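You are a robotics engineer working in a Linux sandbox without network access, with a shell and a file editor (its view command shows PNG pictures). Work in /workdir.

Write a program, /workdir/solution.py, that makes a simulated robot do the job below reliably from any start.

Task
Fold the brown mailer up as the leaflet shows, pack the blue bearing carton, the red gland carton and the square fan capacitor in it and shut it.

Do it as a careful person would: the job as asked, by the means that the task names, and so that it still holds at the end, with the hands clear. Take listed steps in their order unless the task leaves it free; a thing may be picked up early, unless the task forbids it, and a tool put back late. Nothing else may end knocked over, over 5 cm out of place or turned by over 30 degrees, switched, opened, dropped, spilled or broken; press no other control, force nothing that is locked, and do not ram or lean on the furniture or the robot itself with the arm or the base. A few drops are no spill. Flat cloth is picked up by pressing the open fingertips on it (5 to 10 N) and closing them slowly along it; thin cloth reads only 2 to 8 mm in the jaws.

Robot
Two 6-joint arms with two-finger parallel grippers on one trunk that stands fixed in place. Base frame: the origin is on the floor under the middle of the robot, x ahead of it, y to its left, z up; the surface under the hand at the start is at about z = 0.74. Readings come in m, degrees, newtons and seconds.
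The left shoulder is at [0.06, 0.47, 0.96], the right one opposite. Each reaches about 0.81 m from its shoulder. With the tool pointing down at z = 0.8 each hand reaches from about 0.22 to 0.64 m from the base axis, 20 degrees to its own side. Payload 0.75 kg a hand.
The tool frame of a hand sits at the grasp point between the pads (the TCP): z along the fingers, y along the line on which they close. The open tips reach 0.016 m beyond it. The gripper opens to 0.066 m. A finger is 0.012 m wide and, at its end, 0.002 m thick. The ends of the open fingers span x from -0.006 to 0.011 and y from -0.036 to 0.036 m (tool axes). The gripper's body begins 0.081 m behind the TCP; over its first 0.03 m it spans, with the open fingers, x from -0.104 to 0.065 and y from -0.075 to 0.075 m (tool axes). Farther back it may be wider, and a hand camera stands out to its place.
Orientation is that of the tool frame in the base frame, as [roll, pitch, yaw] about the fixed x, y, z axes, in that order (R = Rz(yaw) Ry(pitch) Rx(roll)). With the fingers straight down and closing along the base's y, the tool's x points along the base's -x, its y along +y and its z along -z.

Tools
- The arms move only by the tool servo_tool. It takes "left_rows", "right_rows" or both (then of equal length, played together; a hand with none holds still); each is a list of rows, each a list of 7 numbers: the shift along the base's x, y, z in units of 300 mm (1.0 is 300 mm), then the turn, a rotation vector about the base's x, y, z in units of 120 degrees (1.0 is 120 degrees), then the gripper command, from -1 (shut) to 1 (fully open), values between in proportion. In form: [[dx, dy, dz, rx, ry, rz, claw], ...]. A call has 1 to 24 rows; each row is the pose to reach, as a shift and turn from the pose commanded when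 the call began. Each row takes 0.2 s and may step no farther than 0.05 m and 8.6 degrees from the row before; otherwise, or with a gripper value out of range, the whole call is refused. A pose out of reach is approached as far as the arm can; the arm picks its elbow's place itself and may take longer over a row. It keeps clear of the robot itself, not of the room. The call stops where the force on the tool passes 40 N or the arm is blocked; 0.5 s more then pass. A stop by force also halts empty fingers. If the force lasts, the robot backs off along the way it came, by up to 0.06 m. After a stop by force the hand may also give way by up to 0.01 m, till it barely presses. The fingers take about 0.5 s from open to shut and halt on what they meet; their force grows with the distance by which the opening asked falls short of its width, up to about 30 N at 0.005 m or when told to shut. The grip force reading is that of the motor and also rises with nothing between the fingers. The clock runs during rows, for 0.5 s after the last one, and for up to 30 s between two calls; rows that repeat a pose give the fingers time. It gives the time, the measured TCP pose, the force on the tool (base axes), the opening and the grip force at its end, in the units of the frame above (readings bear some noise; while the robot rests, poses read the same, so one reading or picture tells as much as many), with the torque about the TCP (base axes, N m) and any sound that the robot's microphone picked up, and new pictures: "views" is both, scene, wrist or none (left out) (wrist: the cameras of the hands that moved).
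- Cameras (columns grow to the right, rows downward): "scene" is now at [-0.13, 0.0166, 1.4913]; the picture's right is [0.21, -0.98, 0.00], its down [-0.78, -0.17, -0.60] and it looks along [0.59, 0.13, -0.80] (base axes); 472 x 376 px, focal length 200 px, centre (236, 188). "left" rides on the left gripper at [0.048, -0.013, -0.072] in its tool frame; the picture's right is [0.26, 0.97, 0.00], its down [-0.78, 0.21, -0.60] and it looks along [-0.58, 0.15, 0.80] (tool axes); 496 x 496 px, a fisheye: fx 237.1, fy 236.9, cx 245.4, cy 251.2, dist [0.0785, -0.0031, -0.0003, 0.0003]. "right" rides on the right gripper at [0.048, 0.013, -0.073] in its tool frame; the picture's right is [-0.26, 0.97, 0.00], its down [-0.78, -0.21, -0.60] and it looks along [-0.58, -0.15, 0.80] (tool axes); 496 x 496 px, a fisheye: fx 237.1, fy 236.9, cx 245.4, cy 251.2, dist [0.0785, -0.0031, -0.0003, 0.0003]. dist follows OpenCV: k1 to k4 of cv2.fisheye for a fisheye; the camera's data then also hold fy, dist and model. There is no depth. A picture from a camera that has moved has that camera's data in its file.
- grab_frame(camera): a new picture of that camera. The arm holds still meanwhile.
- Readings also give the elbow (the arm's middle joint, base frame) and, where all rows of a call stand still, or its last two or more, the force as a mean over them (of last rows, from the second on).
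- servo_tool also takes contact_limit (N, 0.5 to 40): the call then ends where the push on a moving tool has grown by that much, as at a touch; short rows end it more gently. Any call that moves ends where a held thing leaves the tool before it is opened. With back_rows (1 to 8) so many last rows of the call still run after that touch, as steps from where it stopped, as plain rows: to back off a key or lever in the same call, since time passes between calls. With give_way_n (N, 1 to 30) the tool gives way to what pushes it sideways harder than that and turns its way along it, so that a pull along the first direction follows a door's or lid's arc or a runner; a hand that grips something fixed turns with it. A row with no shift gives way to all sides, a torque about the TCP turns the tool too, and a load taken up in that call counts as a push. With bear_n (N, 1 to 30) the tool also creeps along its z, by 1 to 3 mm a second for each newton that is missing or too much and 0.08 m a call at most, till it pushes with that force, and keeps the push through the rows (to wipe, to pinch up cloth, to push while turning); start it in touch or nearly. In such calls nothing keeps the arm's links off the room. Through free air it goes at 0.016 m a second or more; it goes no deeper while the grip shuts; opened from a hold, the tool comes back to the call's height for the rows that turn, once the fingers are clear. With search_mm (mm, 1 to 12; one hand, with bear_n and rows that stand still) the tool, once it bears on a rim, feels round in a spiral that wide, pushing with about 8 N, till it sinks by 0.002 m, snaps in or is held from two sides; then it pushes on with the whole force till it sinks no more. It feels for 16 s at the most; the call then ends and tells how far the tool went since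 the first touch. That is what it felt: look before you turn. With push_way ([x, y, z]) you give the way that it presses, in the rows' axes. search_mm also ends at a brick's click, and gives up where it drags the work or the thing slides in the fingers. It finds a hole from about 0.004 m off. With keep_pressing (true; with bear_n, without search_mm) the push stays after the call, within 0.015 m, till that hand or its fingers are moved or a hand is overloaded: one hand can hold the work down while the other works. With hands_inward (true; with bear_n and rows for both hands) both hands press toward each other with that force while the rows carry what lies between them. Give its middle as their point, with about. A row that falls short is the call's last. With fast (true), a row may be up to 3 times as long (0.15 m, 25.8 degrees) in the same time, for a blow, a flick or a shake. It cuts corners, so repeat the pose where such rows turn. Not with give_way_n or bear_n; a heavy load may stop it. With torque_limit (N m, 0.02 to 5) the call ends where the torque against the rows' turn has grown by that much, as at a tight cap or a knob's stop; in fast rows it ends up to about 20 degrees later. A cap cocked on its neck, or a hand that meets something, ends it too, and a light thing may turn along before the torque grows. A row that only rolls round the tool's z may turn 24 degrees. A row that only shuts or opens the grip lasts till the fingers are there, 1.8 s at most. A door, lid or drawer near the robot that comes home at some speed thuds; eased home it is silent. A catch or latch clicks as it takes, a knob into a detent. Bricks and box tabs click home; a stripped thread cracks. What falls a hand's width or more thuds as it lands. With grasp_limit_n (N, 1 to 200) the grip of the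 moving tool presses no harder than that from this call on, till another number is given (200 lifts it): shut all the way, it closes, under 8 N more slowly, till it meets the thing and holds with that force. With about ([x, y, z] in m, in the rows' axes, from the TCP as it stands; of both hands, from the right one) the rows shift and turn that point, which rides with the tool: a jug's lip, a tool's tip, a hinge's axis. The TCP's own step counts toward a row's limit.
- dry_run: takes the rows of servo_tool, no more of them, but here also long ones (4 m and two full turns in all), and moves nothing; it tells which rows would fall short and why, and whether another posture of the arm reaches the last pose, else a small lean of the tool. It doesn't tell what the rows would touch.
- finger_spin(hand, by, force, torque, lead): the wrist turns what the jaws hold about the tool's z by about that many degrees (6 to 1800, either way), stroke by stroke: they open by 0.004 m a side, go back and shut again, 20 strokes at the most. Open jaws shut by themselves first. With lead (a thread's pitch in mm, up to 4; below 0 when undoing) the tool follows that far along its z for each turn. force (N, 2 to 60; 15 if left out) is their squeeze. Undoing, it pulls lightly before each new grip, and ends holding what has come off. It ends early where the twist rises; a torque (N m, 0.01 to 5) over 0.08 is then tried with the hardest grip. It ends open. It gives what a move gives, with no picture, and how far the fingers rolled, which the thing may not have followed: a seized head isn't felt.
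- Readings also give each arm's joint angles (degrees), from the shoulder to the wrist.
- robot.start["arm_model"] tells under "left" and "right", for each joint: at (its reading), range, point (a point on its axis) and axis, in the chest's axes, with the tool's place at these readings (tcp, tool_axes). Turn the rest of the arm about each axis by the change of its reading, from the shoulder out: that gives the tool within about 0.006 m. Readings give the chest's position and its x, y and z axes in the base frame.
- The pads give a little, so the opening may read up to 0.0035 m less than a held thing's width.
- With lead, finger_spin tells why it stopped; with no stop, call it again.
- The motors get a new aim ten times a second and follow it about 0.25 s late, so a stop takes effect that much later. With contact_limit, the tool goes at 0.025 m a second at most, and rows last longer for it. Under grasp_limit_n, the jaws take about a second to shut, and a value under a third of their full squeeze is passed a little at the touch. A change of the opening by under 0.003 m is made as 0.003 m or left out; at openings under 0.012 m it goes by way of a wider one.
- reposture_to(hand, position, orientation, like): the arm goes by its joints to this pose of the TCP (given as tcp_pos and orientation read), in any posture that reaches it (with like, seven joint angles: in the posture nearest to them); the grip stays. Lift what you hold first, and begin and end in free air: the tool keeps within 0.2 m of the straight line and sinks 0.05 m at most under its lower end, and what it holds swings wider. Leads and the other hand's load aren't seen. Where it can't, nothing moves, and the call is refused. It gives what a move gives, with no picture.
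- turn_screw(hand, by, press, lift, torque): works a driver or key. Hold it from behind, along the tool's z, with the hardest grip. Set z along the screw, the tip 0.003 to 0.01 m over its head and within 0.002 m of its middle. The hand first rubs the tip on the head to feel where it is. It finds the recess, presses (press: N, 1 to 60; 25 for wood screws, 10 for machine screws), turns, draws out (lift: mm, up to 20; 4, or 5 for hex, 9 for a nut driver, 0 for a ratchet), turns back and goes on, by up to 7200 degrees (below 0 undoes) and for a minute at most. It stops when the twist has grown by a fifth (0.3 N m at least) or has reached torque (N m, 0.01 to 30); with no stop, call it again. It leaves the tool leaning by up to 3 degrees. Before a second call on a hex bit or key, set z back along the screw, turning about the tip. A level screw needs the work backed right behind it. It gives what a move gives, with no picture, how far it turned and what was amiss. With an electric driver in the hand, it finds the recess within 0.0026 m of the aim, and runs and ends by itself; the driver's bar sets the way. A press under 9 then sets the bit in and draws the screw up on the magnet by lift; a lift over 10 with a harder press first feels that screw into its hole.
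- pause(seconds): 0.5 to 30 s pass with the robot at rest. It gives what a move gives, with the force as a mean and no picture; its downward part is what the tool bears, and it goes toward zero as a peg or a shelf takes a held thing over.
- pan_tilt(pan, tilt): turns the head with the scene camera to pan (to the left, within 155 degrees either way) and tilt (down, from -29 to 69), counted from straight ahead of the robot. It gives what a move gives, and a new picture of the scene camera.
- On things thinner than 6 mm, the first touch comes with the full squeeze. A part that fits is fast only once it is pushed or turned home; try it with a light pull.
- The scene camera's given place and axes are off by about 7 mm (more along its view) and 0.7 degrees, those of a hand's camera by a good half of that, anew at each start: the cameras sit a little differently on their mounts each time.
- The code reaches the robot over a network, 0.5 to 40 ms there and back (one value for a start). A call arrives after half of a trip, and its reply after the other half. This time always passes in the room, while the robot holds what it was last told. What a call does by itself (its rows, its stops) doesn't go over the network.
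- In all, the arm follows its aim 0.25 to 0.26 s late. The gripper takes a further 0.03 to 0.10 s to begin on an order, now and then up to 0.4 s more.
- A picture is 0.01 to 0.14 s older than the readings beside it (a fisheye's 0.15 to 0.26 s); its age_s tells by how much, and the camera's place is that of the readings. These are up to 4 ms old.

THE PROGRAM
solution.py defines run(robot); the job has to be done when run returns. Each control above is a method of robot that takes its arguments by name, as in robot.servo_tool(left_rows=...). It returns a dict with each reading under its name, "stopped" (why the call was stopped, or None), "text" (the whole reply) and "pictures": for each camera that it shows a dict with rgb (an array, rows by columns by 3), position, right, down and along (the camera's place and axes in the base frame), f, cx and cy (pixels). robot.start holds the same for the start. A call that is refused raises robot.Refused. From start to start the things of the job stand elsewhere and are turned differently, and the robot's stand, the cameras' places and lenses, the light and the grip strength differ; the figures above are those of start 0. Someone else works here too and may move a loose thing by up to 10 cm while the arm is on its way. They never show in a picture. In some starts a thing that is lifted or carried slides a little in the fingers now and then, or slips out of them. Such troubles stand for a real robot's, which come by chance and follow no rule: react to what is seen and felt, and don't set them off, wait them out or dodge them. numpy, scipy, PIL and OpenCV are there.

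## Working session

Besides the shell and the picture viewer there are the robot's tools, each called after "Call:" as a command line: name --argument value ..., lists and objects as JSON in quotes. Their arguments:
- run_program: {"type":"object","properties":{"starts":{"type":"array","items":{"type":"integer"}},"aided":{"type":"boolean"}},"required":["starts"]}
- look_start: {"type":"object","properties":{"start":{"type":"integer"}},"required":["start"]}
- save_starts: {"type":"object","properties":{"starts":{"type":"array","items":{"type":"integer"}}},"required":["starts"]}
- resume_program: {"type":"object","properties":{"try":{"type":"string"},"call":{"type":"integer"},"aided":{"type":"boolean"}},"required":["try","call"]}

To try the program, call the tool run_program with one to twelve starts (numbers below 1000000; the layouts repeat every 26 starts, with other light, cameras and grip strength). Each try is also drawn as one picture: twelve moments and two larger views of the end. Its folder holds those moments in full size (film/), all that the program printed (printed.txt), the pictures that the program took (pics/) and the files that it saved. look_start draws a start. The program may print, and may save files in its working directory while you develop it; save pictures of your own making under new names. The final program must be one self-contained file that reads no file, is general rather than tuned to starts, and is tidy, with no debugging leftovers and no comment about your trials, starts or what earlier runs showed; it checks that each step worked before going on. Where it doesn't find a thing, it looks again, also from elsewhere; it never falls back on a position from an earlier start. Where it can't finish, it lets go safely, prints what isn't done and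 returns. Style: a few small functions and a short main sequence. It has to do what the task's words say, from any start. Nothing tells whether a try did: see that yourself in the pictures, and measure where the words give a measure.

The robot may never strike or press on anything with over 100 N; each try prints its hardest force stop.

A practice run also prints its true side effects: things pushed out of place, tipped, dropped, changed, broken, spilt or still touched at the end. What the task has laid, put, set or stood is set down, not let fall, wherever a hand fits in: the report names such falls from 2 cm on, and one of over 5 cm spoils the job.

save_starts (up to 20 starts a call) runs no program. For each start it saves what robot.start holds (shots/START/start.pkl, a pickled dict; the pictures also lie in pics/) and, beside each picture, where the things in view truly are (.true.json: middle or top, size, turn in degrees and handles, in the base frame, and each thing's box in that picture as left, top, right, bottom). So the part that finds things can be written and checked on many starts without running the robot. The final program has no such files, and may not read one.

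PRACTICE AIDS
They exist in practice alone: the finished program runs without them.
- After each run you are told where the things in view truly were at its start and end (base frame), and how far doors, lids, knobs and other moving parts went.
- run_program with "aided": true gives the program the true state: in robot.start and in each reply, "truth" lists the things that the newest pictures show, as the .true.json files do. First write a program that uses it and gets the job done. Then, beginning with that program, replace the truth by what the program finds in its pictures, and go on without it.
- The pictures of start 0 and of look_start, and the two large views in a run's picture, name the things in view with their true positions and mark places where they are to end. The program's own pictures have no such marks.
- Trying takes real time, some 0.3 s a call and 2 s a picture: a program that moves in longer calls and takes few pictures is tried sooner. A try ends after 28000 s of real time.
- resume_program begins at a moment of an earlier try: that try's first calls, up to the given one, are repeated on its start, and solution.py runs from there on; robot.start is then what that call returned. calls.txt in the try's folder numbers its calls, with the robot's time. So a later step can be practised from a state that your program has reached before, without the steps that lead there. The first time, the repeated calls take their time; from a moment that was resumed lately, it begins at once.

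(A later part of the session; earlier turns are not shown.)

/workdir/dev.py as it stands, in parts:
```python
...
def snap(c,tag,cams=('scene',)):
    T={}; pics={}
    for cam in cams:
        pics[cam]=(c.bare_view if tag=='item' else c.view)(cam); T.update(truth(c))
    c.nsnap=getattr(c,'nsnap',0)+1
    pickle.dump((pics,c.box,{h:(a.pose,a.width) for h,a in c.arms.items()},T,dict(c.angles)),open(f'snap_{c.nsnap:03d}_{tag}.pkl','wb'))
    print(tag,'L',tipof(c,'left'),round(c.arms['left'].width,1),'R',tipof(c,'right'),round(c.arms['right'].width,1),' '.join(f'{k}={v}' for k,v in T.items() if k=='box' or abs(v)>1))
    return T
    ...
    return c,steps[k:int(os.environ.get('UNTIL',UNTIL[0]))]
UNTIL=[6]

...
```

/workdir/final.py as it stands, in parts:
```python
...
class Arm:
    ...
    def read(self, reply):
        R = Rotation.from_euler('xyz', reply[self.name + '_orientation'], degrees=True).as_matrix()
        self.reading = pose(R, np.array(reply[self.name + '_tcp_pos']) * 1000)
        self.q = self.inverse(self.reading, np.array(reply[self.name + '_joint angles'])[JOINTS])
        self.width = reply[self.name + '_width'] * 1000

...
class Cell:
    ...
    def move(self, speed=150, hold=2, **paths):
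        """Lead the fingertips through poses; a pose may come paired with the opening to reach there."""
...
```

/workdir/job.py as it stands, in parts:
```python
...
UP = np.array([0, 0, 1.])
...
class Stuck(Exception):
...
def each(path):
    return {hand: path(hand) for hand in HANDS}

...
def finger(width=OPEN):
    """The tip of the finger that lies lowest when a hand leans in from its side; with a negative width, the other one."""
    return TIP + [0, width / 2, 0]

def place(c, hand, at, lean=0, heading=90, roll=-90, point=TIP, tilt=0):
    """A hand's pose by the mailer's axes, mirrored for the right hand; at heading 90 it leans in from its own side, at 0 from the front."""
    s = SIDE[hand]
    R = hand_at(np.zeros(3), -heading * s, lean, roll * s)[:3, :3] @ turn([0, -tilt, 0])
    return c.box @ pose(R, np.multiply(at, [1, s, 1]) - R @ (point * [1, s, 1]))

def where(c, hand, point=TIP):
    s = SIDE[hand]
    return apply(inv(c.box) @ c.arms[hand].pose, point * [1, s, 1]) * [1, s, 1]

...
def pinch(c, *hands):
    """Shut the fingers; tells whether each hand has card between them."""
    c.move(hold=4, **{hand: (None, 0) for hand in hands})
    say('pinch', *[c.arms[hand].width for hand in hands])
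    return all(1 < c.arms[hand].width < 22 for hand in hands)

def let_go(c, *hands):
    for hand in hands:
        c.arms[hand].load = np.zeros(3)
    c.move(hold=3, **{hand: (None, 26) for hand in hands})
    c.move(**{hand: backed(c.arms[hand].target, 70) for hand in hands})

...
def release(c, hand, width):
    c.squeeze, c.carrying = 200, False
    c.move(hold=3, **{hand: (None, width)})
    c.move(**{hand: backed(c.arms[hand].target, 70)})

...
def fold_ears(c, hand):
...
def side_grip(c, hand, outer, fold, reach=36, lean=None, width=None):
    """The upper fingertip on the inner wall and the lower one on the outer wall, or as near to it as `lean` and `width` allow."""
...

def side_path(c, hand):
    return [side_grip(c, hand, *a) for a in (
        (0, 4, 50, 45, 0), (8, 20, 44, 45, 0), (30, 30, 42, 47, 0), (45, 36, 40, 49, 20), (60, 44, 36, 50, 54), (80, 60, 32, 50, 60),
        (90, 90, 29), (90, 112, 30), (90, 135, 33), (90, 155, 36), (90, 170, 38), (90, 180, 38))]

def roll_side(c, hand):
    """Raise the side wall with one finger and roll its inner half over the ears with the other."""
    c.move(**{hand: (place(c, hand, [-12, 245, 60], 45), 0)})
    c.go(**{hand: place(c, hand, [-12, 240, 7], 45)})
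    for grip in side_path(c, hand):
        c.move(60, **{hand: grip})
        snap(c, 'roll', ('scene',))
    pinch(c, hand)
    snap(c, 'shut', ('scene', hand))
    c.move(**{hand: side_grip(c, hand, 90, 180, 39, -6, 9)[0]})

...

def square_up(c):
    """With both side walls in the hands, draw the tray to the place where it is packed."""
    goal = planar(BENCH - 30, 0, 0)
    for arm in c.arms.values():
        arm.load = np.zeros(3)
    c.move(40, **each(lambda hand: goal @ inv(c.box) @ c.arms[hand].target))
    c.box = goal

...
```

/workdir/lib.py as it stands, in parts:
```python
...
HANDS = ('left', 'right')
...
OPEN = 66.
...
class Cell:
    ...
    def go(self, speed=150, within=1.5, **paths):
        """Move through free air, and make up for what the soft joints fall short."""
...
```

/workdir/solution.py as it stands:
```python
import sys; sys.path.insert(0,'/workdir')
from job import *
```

```bash
cd /workdir && grep -E "^(ears|roll|shut L|pinch L)" runs/056_start2/log.txt | sed -E 's/R \[[^]]*\] [0-9.]* //; s/box=[^)]*\)//; s/R(back|front)E=[-0-9.]* ?//g; s/Rinner=[0-9.]* ?//' | cut -c1-170; for r in 052_start1 052_start7 051_start0 054_start2 055_start2; do grep -E "^(ears|shut L)" runs/$r/log.txt | sed -E 's/R \[[^]]*\] [0-9.]* //; s/box=[^)]*\)//' | cut -c1-190; done; python3 show.py 056 "[10,11,12,13]" 4 400 "" | tail -3
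```

```text
pinch L [-54.   61.6  24.6] 7.2  LfrontE=172.0 front=90.0 LbackE=84.8 back=87.7
ears L [-61.4 200.  131.8] 49.8  back=87.8 Linner=18.3 front=86.9
roll L [ -9.9 221.    2.4] 0.0  Linner=17.8 back=87.5 
roll L [-12.3 207.5  30.2] 0.0  Linner=32.7 Ltop=5.4 Louter=3.8 back=87.5 LfrontE=88.1
roll L [-13.8 179.7  73.1] 0.0  Linner=36.6 Ltop=8.3 Louter=24.0 back=87.5 LfrontE=88.1
roll L [-12.7 161.5  84.2] 19.8  Linner=39.2 Ltop=9.3 Louter=39.7 back=87.5 LfrontE=88.1 LbackE=84.7
roll L [-11.9 142.3  76. ] 54.1  Linner=37.0 Ltop=8.7 Louter=60.0 LfrontE=88.1 LbackE=85.9 back=87.5
roll L [-11.6 102.6  69.4] 60.2  Ltop=8.0 Linner=36.2 Louter=87.4 LfrontE=89.2 LbackE=89.2 back=87.5
roll L [-10.5  83.1  52.7] 53.6  Ltop=36.2 Louter=90.4 Linner=49.9 LfrontE=90.0 LbackE=90.0 back=87.5
roll L [-10.9  81.9  48.9] 45.8  Ltop=42.8 Louter=90.4 Linner=62.5 LfrontE=90.0 LbackE=90.0 back=87.5
roll L [-11.5  83.9  38. ] 34.6  Ltop=43.0 Linner=94.6 Louter=88.4 LfrontE=89.3 LbackE=89.3 back=87.5 front=86.9
roll L [-12.5  88.5  32.7] 23.8  Linner=115.0 Louter=89.6 Ltop=41.0 LfrontE=89.5 LbackE=89.5 back=87.5 front=86.9
roll L [-12.5  92.3  30.8] 15.4  Linner=126.4 Louter=90.4 Ltop=42.8 LfrontE=90.0 LbackE=90.0 back=87.5 front=86.9
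roll L [-12.6  95.6  30.1] 10.9  Linner=122.4 Louter=90.5 Ltop=55.8 LfrontE=90.0 LbackE=90.0 back=87.6 front=86.9
shut L [-12.4  95.9  30. ] 9.6  Linner=121.3 Louter=90.5 Ltop=58.2 LfrontE=90.0 LbackE=89.9 back=87.6 front=86.9
ears L [-61.4 204.  129.1] 50.0  RbackE=-4.3 back=88.2 Rinner=16.4 RfrontE=-20.7 Linner=14.5 front=84.4
shut L [-10.8  91.7  33.9] 18.7  Ltop=96.0 Linner=65.9 Louter=89.1 LfrontE=89.4 RbackE=-3.7 LbackE=89.4 back=87.8
ears L [-9.8 95.2 35.2] 9.2  Ltop=81.5 Linner=98.9 Louter=90.4 LfrontE=90.0 LbackE=90.0 front=86.9 back=87.9 Rinner=16.4
shut L [-8.9 96.  34.8] 9.2  Ltop=81.7 Linner=98.6 Louter=90.4 Rtop=96.1 Rinner=65.6 Router=89.1 RfrontE=89.4 LfrontE=90.0 LbackE=90.0 RbackE=89.4
ears L [-60.2 203.2 132.3] 49.6  RbackE=-5.6 back=87.8 Rinner=17.3 RfrontE=-19.8 Linner=16.5 front=83.4 Lwing=1.2
shut L [-12.6  91.4  33.3] 17.3  Ltop=89.4 Linner=75.1 Louter=89.0 LfrontE=89.3 RbackE=-5.7 LbackE=89.4 back=87.7 Lwing=1.2 front=84.1
ears L [-11.9  95.   34.3] 9.3  Ltop=80.8 Linner=99.6 Louter=90.4 LfrontE=90.0 Lwing=1.1 front=86.3 back=87.8 Rinner=17.3
shut L [-11.2  96.3  34.1] 9.3  Rtop=98.9 Ltop=80.9 Linner=99.4 Louter=90.4 Router=89.7 Rinner=61.2 LfrontE=90.0 RfrontE=89.5 RbackE=89.5 Lwing=1.1 LbackE=90.0
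ears L [-63.2 206.3 130. ] 49.9  RbackE=-5.4 Rwing=1.2 back=88.0 Rinner=14.2 RfrontE=-21.4 Linner=16.5 front=83.6
shut L [-12.9  91.1  35.5] 17.1  Ltop=91.1 Linner=72.6 Louter=89.0 LfrontE=89.4 RbackE=-5.4 LbackE=89.4 Rwing=1.1 back=87.7
ears L [-11.1  95.9  36.1] 9.3  Ltop=80.3 Linner=100.0 Louter=90.4 LfrontE=90.0 LbackE=90.0 front=86.6 back=87.7 Rinner=14.2 Rwing=1.1
shut L [-10.4  96.1  36.3] 9.3  Ltop=80.3 Rtop=97.7 Linner=100.0 Louter=90.4 RfrontE=89.4 Router=89.1 Rinner=63.5 LfrontE=90.0 LbackE=90.0 RbackE=89.4
ears L [-59.2 205.9 130. ] 50.2  RbackE=-4.6 back=88.1 Rinner=16.9 RfrontE=-24.8 Linner=18.3 front=89.1
shut L [-12.2  96.2  30.5] 8.6  Linner=106.6 Louter=89.8 Ltop=73.6 LfrontE=89.5 RbackE=-4.7 LbackE=89.5 back=87.5 front=88.0
ears L [-10.4  95.9  19. ] 9.1  Linner=100.4 Louter=90.4 LfrontE=89.9 Ltop=79.9 LbackE=90.0 front=88.2 back=87.4 Rinner=16.8
shut L [-11.6  94.7  18.4] 9.1  Linner=100.4 Louter=90.4 LfrontE=89.9 RfrontE=89.4 Rinner=65.7 Router=89.1 Rtop=96.1 Ltop=79.9 LbackE=89.9 RbackE=89.4 front=88.2
ears L [-62.  207.4 131.4] 49.9  RbackE=-4.6 back=88.2 Rinner=16.9 RfrontE=-24.9 Linner=18.3 front=87.5
shut L [-14.   97.4  29.6] 8.5  Linner=121.6 Louter=90.4 Ltop=57.8 LfrontE=89.9 RbackE=-4.6 LbackE=89.9 back=87.9
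```

```bash
cd /workdir && python3 - <<'E'
s=open('job.py').read()
a=s.index("        (0, 4, 50, 45, 0)"); b=s.index("def roll_side")
s=s[:a]+"""        (0, 4, 50, 45, 0), (8, 20, 44, 45, 0), (30, 30, 36, 47, 0), (45, 36, 28, 49, 20), (60, 44, 21, 50, 44), (80, 60, 16, 50, 50),
        (90, 90, 15, 50, 48), (90, 115, 20, 46, 42), (90, 135, 27), (90, 155, 33), (90, 170, 36), (90, 180, 37))]

"""+s[b:]
open('job.py','w').write(s)
E
RUN=054_start2 UNTIL=6 python3 fake.py s5 -v 2>&1 | cut -c1-250 | grep roll_side
```

```text
  roll_side:425 {'l finger/left inner': 8}
  roll_side:425 {'l d405/left wing': 5, 'l dq': 14}
  roll_side:425 {'l dq': 22, 'l d405/left wing': 7}
  roll_side:425 {'l finger/left front ear': 6, 'l d405/lid': 7, 'l d405/tuck': 8}
  roll_side:425 {'l finger/left front ear': 3, 'l d405/lid': 8, 'l d405/tuck': 8}
  roll_side:429 {'l finger/left front ear': 0, 'l d405/lid': 7}
```

Call:
resume_program --try "054_start2" --call 414 --aided true

```text
start 2: the program ran to its end; ended at 616 s after 73 calls; force stops 0; side effects: spares box back is still touched; spares box right back ear is still touched; spares box left side is still touched; spares box left inner is still touched; picture: runs/057_start2/film.png
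truly, at the start (base frame, m): brown mailer middle [0.265, 0.025, 0.741], turned -108.0 degrees; blue bearing carton middle [0.446, 0.383, 0.748], turned -71.0 degrees; brown mailer inside top [0.269, 0.024, 0.743], turned -108.0 degrees; red gland carton middle [0.489, 0.257, 0.749], turned -172.0 degrees; square fan capacitor middle [0.387, -0.239, 0.748], turned -104.0 degrees; brown mailer left inner wall middle [0.328, 0.214, 0.741], turned to 0.0 degrees (shut 90.0, open 0.0); brown mailer left wall top middle [0.317, 0.181, 0.741], turned to 0.0 degrees (shut 90.0, open 0.0); brown mailer left back ear middle [0.385, 0.112, 0.741], turned to 0.0 degrees (shut 90.0, open 0.0); brown mailer left outer wall middle [0.306, 0.148, 0.741], turned to -0.0 degrees (shut 90.0, open 0.0); brown mailer right back ear middle [0.31, -0.116, 0.741], turned to 0.0 degrees (shut 90.0, open 0.0); brown mailer left lid wing middle [0.466, 0.075, 0.741], turned to 0.0 degrees (shut 90.0, open 0.0); brown mailer right outer wall middle [0.224, -0.098, 0.741], turned to -0.0 degrees (shut 90.0, open 0.0); brown mailer back wall middle [0.349, -0.003, 0.741], turned to -0.0 degrees (shut 90.0, open 0.0); brown mailer right wall top middle [0.213, -0.132, 0.741], turned to 0.0 degrees (shut 90.0, open 0.0); brown mailer left front ear middle [0.221, 0.166, 0.741], turned to -0.0 degrees (shut 90.0, open 0.0); brown mailer right inner wall middle [0.203, -0.164, 0.741], turned to 0.0 degrees (shut 90.0, open 0.0)
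truly, at the end (base frame, m): brown mailer middle [0.404, -0.008, 0.742], turned -89.0 degrees; blue bearing carton middle [0.41, 0.435, 0.748], turned -71.0 degrees; brown mailer inside top [0.408, -0.007, 0.743], turned -89.0 degrees; red gland carton middle [0.332, 0.437, 0.749], turned -172.0 degrees; square fan capacitor middle [0.409, -0.446, 0.748], turned -105.0 degrees; brown mailer left wall top middle [0.402, 0.087, 0.805], turned to 81.0 degrees (shut 90.0, open 0.0); brown mailer left inner wall middle [0.402, 0.084, 0.774], turned to 99.4 degrees (shut 90.0, open 0.0); brown mailer left outer wall middle [0.401, 0.091, 0.773], turned to 90.4 degrees (shut 90.0, open 0.0); brown mailer left front ear middle [0.369, 0.087, 0.773], turned to 90.0 degrees (shut 90.0, open 0.0); brown mailer right back ear middle [0.467, -0.126, 0.772], turned to -4.9 degrees (shut 90.0, open 0.0); brown mailer left back ear middle [0.434, 0.088, 0.773], turned to 90.0 degrees (shut 90.0, open 0.0); brown mailer right lid wing middle [0.468, -0.116, 0.86], turned to 0.7 degrees (shut 90.0, open 0.0); brown mailer right outer wall middle [0.407, -0.137, 0.742], turned to 0.1 degrees (shut 90.0, open 0.0); brown mailer left lid wing middle [0.463, 0.105, 0.86], turned to 0.7 degrees (shut 90.0, open 0.0); brown mailer back wall middle [0.462, -0.006, 0.773], turned to 87.6 degrees (shut 90.0, open 0.0); brown mailer front wall middle [0.346, -0.009, 0.773], turned to 87.1 degrees (shut 90.0, open 0.0)
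truly, parts that move: brown mailer left inner wall turns from 90 (shut) to 0 (open) degrees: 0 at the start, 0 to 107.8 on the way, 99.4 at the end; brown mailer left wall top turns from 90 (shut) to 0 (open) degrees: 0 at the start, -0.5 to 98.1 on the way, 81 at the end; brown mailer left back ear turns from 90 (shut) to 0 (open) degrees: 0 at the start, -6.6 to 166 on the way, 90 at the end; brown mailer left outer wall turns from 90 (shut) to 0 (open) degrees: -0 at the start, -0 to 90.4 on the way, 90.4 at the end; brown mailer right back ear turns from 90 (shut) to 0 (open) degrees: 0 at the start, -4.9 to 0 on the way, -4.9 at the end; brown mailer left lid wing turns from 90 (shut) to 0 (open) degrees: 0 at the start, 0 to 0.7 on the way, 0.7 at the end; brown mailer right outer wall turns from 90 (shut) to 0 (open) degrees: -0 at the start, -0 to 0.2 on the way, 0.1 at the end; brown mailer back wall turns from 90 (shut) to 0 (open) degrees: -0 at the start, -0 to 88.1 on the way, 87.6 at the end
```

```bash
cd /workdir; W=190 ./lg 057 '^ears' | sed -E 's/[LR](back|front)E=[-0-9.]* ?//g; s/R \[[^]]*\] [0-9.]* //'
```

```text
== runs/057_start2/log.txt
ears L [-59.6 203.7 132.4] 50.2 ([0.405, -0.005, 0.741], 1.0, 0) back=88.1 Rinner=16.9 Linner=18.3 front=87.3
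roll L [ -8.5 221.6   4.7] 0.0 ([0.406, -0.007, 0.742], 1.0, 0) Linner=17.5 back=87.9 Rinner=16.9 
roll L [-12.5 207.4  32.4] 0.0 ([0.404, -0.008, 0.741], 1.0, 0) Linner=33.5 Ltop=5.9 Louter=3.2 back=87.8 Rinner=16.9 
roll L [-11.8 177.9  67.2] 0.0 ([0.404, -0.008, 0.742], 1.0, 0) Linner=43.9 Ltop=11.1 Louter=18.6 back=87.8 
roll L [-12.8 158.5  70.7] 19.8 ([0.404, -0.008, 0.741], 1.0, 0) Linner=39.3 Ltop=9.3 Louter=41.3 back=87.8
roll L [-11.7 141.2  64.5] 43.5 ([0.404, -0.008, 0.741], 1.0, 0) Ltop=6.3 Linner=31.9 Louter=63.3 back=87.9
roll L [-11.3 111.1  61.5] 50.6 ([0.404, -0.008, 0.741], 1.0, 0) Ltop=5.3 Louter=88.3 Linner=29.5 back=87.9
roll L [-9.9 94.5 54.4] 47.7 ([0.404, -0.008, 0.741], 1.0, 0) Ltop=39.3 Louter=90.4 Linner=43.1 back=87.9
roll L [-9.9 87.5 48.2] 41.9 ([0.404, -0.008, 0.741], 1.0, 0) Ltop=61.9 Louter=90.4 Linner=45.0 back=87.9
roll L [-11.5  86.   41.5] 32.2 ([0.404, -0.008, 0.742], 2.0, 0) Ltop=93.4 Louter=88.8 Linner=38.2 back=87.9
   !! 601.6 [' 6 (left hand): the held thing left the tool']
roll L [-10.2  87.8  35.4] 24.0 ([0.404, -0.008, 0.742], 2.0, 0) Ltop=98.1 Louter=88.9 Linner=54.8 back=87.9 front=87.2
roll L [-10.9  88.4  36.1] 18.1 ([0.405, -0.009, 0.742], 2.0, 0) Ltop=97.7 Louter=89.1 Linner=63.5 back=87.9 front=87.2
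roll L [-10.3  89.3  37.4] 18.1 ([0.405, -0.008, 0.742], 1.0, 0) Ltop=97.4 Linner=63.9 Louter=89.1 back=87.8 front=87.2
pinch 17.9
shut L [-10.2  89.3  37.4] 17.9 ([0.405, -0.008, 0.741], 1.0, 0) Ltop=96.9 Linner=64.6 Louter=89.1 back=87.8 front=87.2
rock9 L [-9.8 92.6 38.6] 9.8 ([0.405, -0.008, 0.742], 1.0, 0) Ltop=72.3 Linner=107.8 Louter=89.9 back=87.6 front=87.1
   !! 614.6 ['heard: click, click']
rock-7 L [-11.5  94.1  37.1] 9.3 ([0.404, -0.007, 0.742], 1.0, 0) Ltop=81.0 Linner=99.4 Louter=90.4 back=87.6 front=87.1
MARK s6 call 487 t 615.6
```

```bash
cd /workdir && python3 - <<'E'
s=open('job.py').read()
a=s.index("def side_path("); b=s.index("def square_up")
s=s[:a]+'''RAISING = [(0, 4, 50, 45, 0), (8, 20, 44, 45, 0), (30, 30, 36, 47, 0), (45, 36, 28, 49, 20), (60, 44, 21, 50, 44), (80, 60, 16, 50, 50), (90, 90, 15, 50, 48)]
ROLLING = [(90, 115, 20, 46, 42), (90, 135, 27), (90, 155, 33), (90, 170, 36), (90, 180, 37)]

def roll_side(c, hand, stages):
    """Push the side wall up and over the ears, first close to its top crease so that this bends most, and pinch it."""
    for stage in stages:
        c.move(60, **{hand: side_grip(c, hand, *stage)})
    pinch(c, hand)
    snap(c, 'shut', ('scene',))
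    c.move(**{hand: side_grip(c, hand, 90, 180, 39, -6, 9)[0]})

def lock_side(c, hand):
    """Rock the pinched side wall, which draws its inner half down; tells whether both tabs clicked into their slots."""
    arm = c.arms[hand]
    pivot, arm.load = where(c, hand, finger(arm.width)), -4 * UP
    def rock(lean, squeeze):
        c.squeeze = squeeze
        c.move(hold=3, **{hand: (None, 0)})
        c.move(hold=3, **{hand: (place(c, hand, pivot, lean, point=finger(arm.width), tilt=20), 0)})
        snap(c, f'rock{lean}', ('scene',))
    for _ in range(4):
        if c.clicks < 2:
            rock(9, 4 if arm.width < 11 else 200)
            rock(-7, 200)
    return c.clicks >= 2

def fold_side(c, hand):
    fold_ears(c, hand)
    c.clicks = 0
    c.move(**{hand: (place(c, hand, [-12, 245, 60], 45), 0)})
    c.go(**{hand: place(c, hand, [-12, 240, 7], 45)})
    for lead_in in (RAISING, ROLLING[-2:0:-1], ROLLING[-2:0:-1]):
        c.arms[hand].load = np.zeros(3)
        roll_side(c, hand, lead_in + ROLLING)
        if lock_side(c, hand):
            return c.angles.update({f'{hand} {name}': 90 for name in ('outer', 'top', 'inner', 'front ear', 'back ear')})
    raise Stuck(f'the tabs of the {hand} side would not click in')

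'''+s[b:]
s=s.replace('''def let_go(c, *hands):
    for hand in hands:
        c.arms[hand].load = np.zeros(3)
    c.move(hold=3, **{hand: (None, 26) for hand in hands})
''','''def let_go(c, *hands, width=26):
    for hand in hands:
        c.arms[hand].load = np.zeros(3)
    c.move(hold=3, **{hand: (None, width) for hand in hands})
''')
s=s.replace('''    c.squeeze, c.carrying = 200, False
    let_go(c, *HANDS)
    c.move(**each(lambda hand: raised''','''    c.squeeze, c.carrying = 200, False
    let_go(c, *HANDS, width=OPEN)
    c.move(**each(lambda hand: raised''')
open('job.py','w').write(s)
E
sed -i 's/^UNTIL=\[6\]/UNTIL=[99]/' dev.py; RUN=052_start4 python3 fake.py s1 2>&1 | cut -c1-200 | tail -42
```

```text
/workdir/job.py:216: RuntimeWarning: overflow encountered in multiply
  room = cv2.distanceTransform(bare.astype(np.uint8), cv2.DIST_L2, 5)[8:-8:2, 8:-8:2] * 5
MARK s2 23
MARK s3 41
jump left [  10.4   24.5  107.1 -115.   -58.7  148.9]
jump right [  11.9   24.4  107.7 -120.7  -58.7  153.4]
jump left [ 10.3  24.5 107.1  65.   56.5 -31.1]
jump right [ 11.9  24.4 107.7  59.4  56.5 -26.6]
MARK s4 82
jump left [  14.7    8.7  134.7 -104.5  -51.6 -138.3]
jump right [  16.2    8.5  135.3 -110.2  -51.6 -133.7]
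jump left [ 14.6   8.7 134.7  75.4  49.5  41.7]
jump right [ 16.2   8.5 135.3  69.8  49.4  46.2]
MARK s5 131
  roll_side:421 {'l dq': 14}
  roll_side:421 {'l dq': 22}
MARK s6 163
  roll_side:421 {'r dq': 14}
  roll_side:421 {'r dq': 22}
  roll_side:421 {'hands': 21}
  pinch:60 {'hands': 21}
  roll_side:424 {'hands': 12}
MARK s7 195
  square_up:458 {'hands': 12}
  seat_sides:464 {'hands': 12}
  seat_sides:466 {'l dq': 22, 'r dq': 22}
MARK s8 204
MARK s9 231
MARK s10 258
MARK s11 285
MARK s12 301
jump left [   0.4   12.8  130.1 -106.6  -67.    84.9]
jump right [   1.9   12.6  130.7 -112.3  -67.    89.5]
  lead_wings_in:620 {'hands': 18}
  lead_wings_in:622 {'hands': 18, 'l plate wrist': 13, 'r plate wrist': 13}
MARK s13 321
  leave_wing:634 {'r plate wrist': 14}
jump right [  3.1  21.1 115.9  66.   66.3 -83.8]
  leave_wing:634 {'l plate wrist': 14}
  leave_wing:635 {'l dq': 14}
jump left [ -1.   21.2 115.4  70.   67.9 -89.1]
MARK s14 354
```

```bash
cd /workdir && cat sol_main.py && cat dev.py && wc -l job.py lib.py
```

```text
import sys; sys.path.insert(0,'/workdir')
from job import *
import pickle, glob, os, traceback, numpy as np
from lib import *
np.set_printoptions(suppress=True,precision=1,linewidth=200)
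class Rec:
    """wraps the robot: counts calls, keeps a log"""
    def __init__(s,robot,n=0): s._r=robot; s.n=n; s.start=robot.start; s.Refused=robot.Refused; s.log=[]; s.truth=None
    def __getattr__(s,k):
        f=getattr(s._r,k)
        def g(**a):
            r=f(**a); s.n+=1
            if r.get('truth'): s.truth=r['truth']
            return r
        return g
def key(r): return (round(r['t'],1),tuple(r['left_joint angles']),tuple(r['right_joint angles']))
def mark(c,name):
    rob=c.robot; c.take(rob.pause(seconds=.5)); c.robot=None
    pickle.dump((key(c.reply),rob.n,c),open(f'ck_{name}.pkl','wb')); c.robot=rob
    print('MARK',name,'call',rob.n,'t',c.reply['t'])
def begin(robot):
    if robot.start['t']<0.01: return Cell(Rec(robot)),None
    best=[]; me=key(robot.start)
    for f in glob.glob('/workdir/runs/*/ck_*.pkl'):
        if os.path.getmtime(f)<os.path.getmtime('/workdir/job_046.py'): continue
        k,n,c=pickle.load(open(f,'rb')); best.append((abs(k[0]-me[0])+abs(np.subtract(k[1]+k[2],me[1]+me[2])).max(),f,n,c))
    d,f,n,c=min(best,key=lambda b:b[0])
    assert d<6,(d,f)
    c.robot=Rec(robot,n); c.take(robot.start); print('resumed',f,d); return c,os.path.basename(f)[3:-4]
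SH={'brown mailer ':'','left ':'L','right ':'R',' wall':'',' ear':'E','lid wing':'wing',' flap':'','wall ':''}
def truth(c):
    out={}
    for t in c.robot.truth or []:
        n=t['name']
        if 'now' in t:
            for a,b in SH.items(): n=n.replace(a,b)
            out[n]=t['now']
        elif n=='brown mailer': out['box']=(t['centre'],t['yaw']+90,t['tilt'])
    return out
def tipof(c,h): return apply(inv(c.box)@c.arms[h].pose,TIP)
def snap(c,tag,cams=('scene',)):
    T={}; pics={}
    for cam in cams:
        pics[cam]=(c.bare_view if tag=='item' else c.view)(cam); T.update(truth(c))
    c.nsnap=getattr(c,'nsnap',0)+1
    pickle.dump((pics,c.box,{h:(a.pose,a.width) for h,a in c.arms.items()},T,dict(c.angles)),open(f'snap_{c.nsnap:03d}_{tag}.pkl','wb'))
    print(tag,'L',tipof(c,'left'),round(c.arms['left'].width,1),'R',tipof(c,'right'),round(c.arms['right'].width,1),' '.join(f'{k}={v}' for k,v in T.items() if k=='box' or abs(v)>1))
    return T
_take=Cell.take
def take(self,reply):
    _take(self,reply)
    odd=[l[:150] for l in reply['text'].split('\n') if 'out of reach' in l or l.startswith('stopped') or 'sound' in l or 'hear' in l]
    if odd: print('   !!',reply['t'],odd)
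    big={h[0]:np.r_[reply[h+'_contact_force']].round() for h in HANDS if norm(reply[h+'_contact_force'])>LOUD[0]}
    if big and 'grab' not in reply['text'][:40]: print('   F',reply['t'],*[f'{k}{v}' for k,v in big.items()])
LOUD=[28]
Cell.take=take
_look=Cell.look
def short(n):
    for a,b in SH.items(): n=n.replace(a,b)
    return n
def look(c,*a,**k):
    prior=(c.box,dict(c.angles)); views={}; T={}
    for h in ('scene',*HANDS):
        pic,cam=c.view(h); views[h]=({**pic,'rgb':np.clip(pic['rgb'],0,255).astype(np.uint8)},cam); T.update(truth(c))
    c.view=lambda h:({**views[h][0],'rgb':views[h][0]['rgb'].astype(np.float32)},views[h][1])
    d=_look(c,*a,**k); del c.view
    c.nlook=getattr(c,'nlook',0)+1
    pickle.dump((views,prior,a,k,dict(T),c.box,{h:(x.pose,x.width) for h,x in c.arms.items()},traceback.extract_stack()[-2].name),open(f'look_{c.nlook:03d}.pkl','wb'))
    b=T.pop('box',None)
    e=np.r_[c.box[:2,3]-np.array(b[0][:2])*1000,yaw_of(c.box)-b[1]] if b else ''
    say('look',*[h[0] for h in (a[0] if a else ())],'n',getattr(c,'count',0),'moved',d,np.r_[c.box[:2,3],yaw_of(c.box)],'err',e,' '.join(f'{short(n)}={v:.0f}/{T.get(short(n),"?")}' for n,v in c.angles.items() if abs(v-T.get(short(n),v))>4 or n in [*(a[1] if len(a)>1 else ()),*k.get('search',())]))
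    return d
Cell.look=look
def item_truth(c,name):
    for t in c.robot.truth or []:
        if t['name']==name: return np.r_[np.array(t['centre'])*1000,t['yaw'],t['tilt']]

OLD={'inner':3,'back':4,'walls':5,'leftside':6,'sides':7,'tray':8,'red':11,'tucked':12,'led':13,'step1':1,'step2':2}
def resume(robot,steps):
    import dev
    c,at=dev.begin(robot)
    k=0 if not at else OLD[at] if at in OLD else int(at[1:])
    return c,steps[k:int(os.environ.get('UNTIL',UNTIL[0]))]
UNTIL=[99]

import builtins, sys
_print=builtins.print
def quiet(*a,**k):
    with open('log.txt','a') as f: _print(*a,file=f)
    if str(a[0]).startswith('Stopped'): _print(*a)
_begin=begin
def begin(robot):
    builtins.print=quiet
    return _begin(robot)
  727 job.py
  626 lib.py
 1353 total
```

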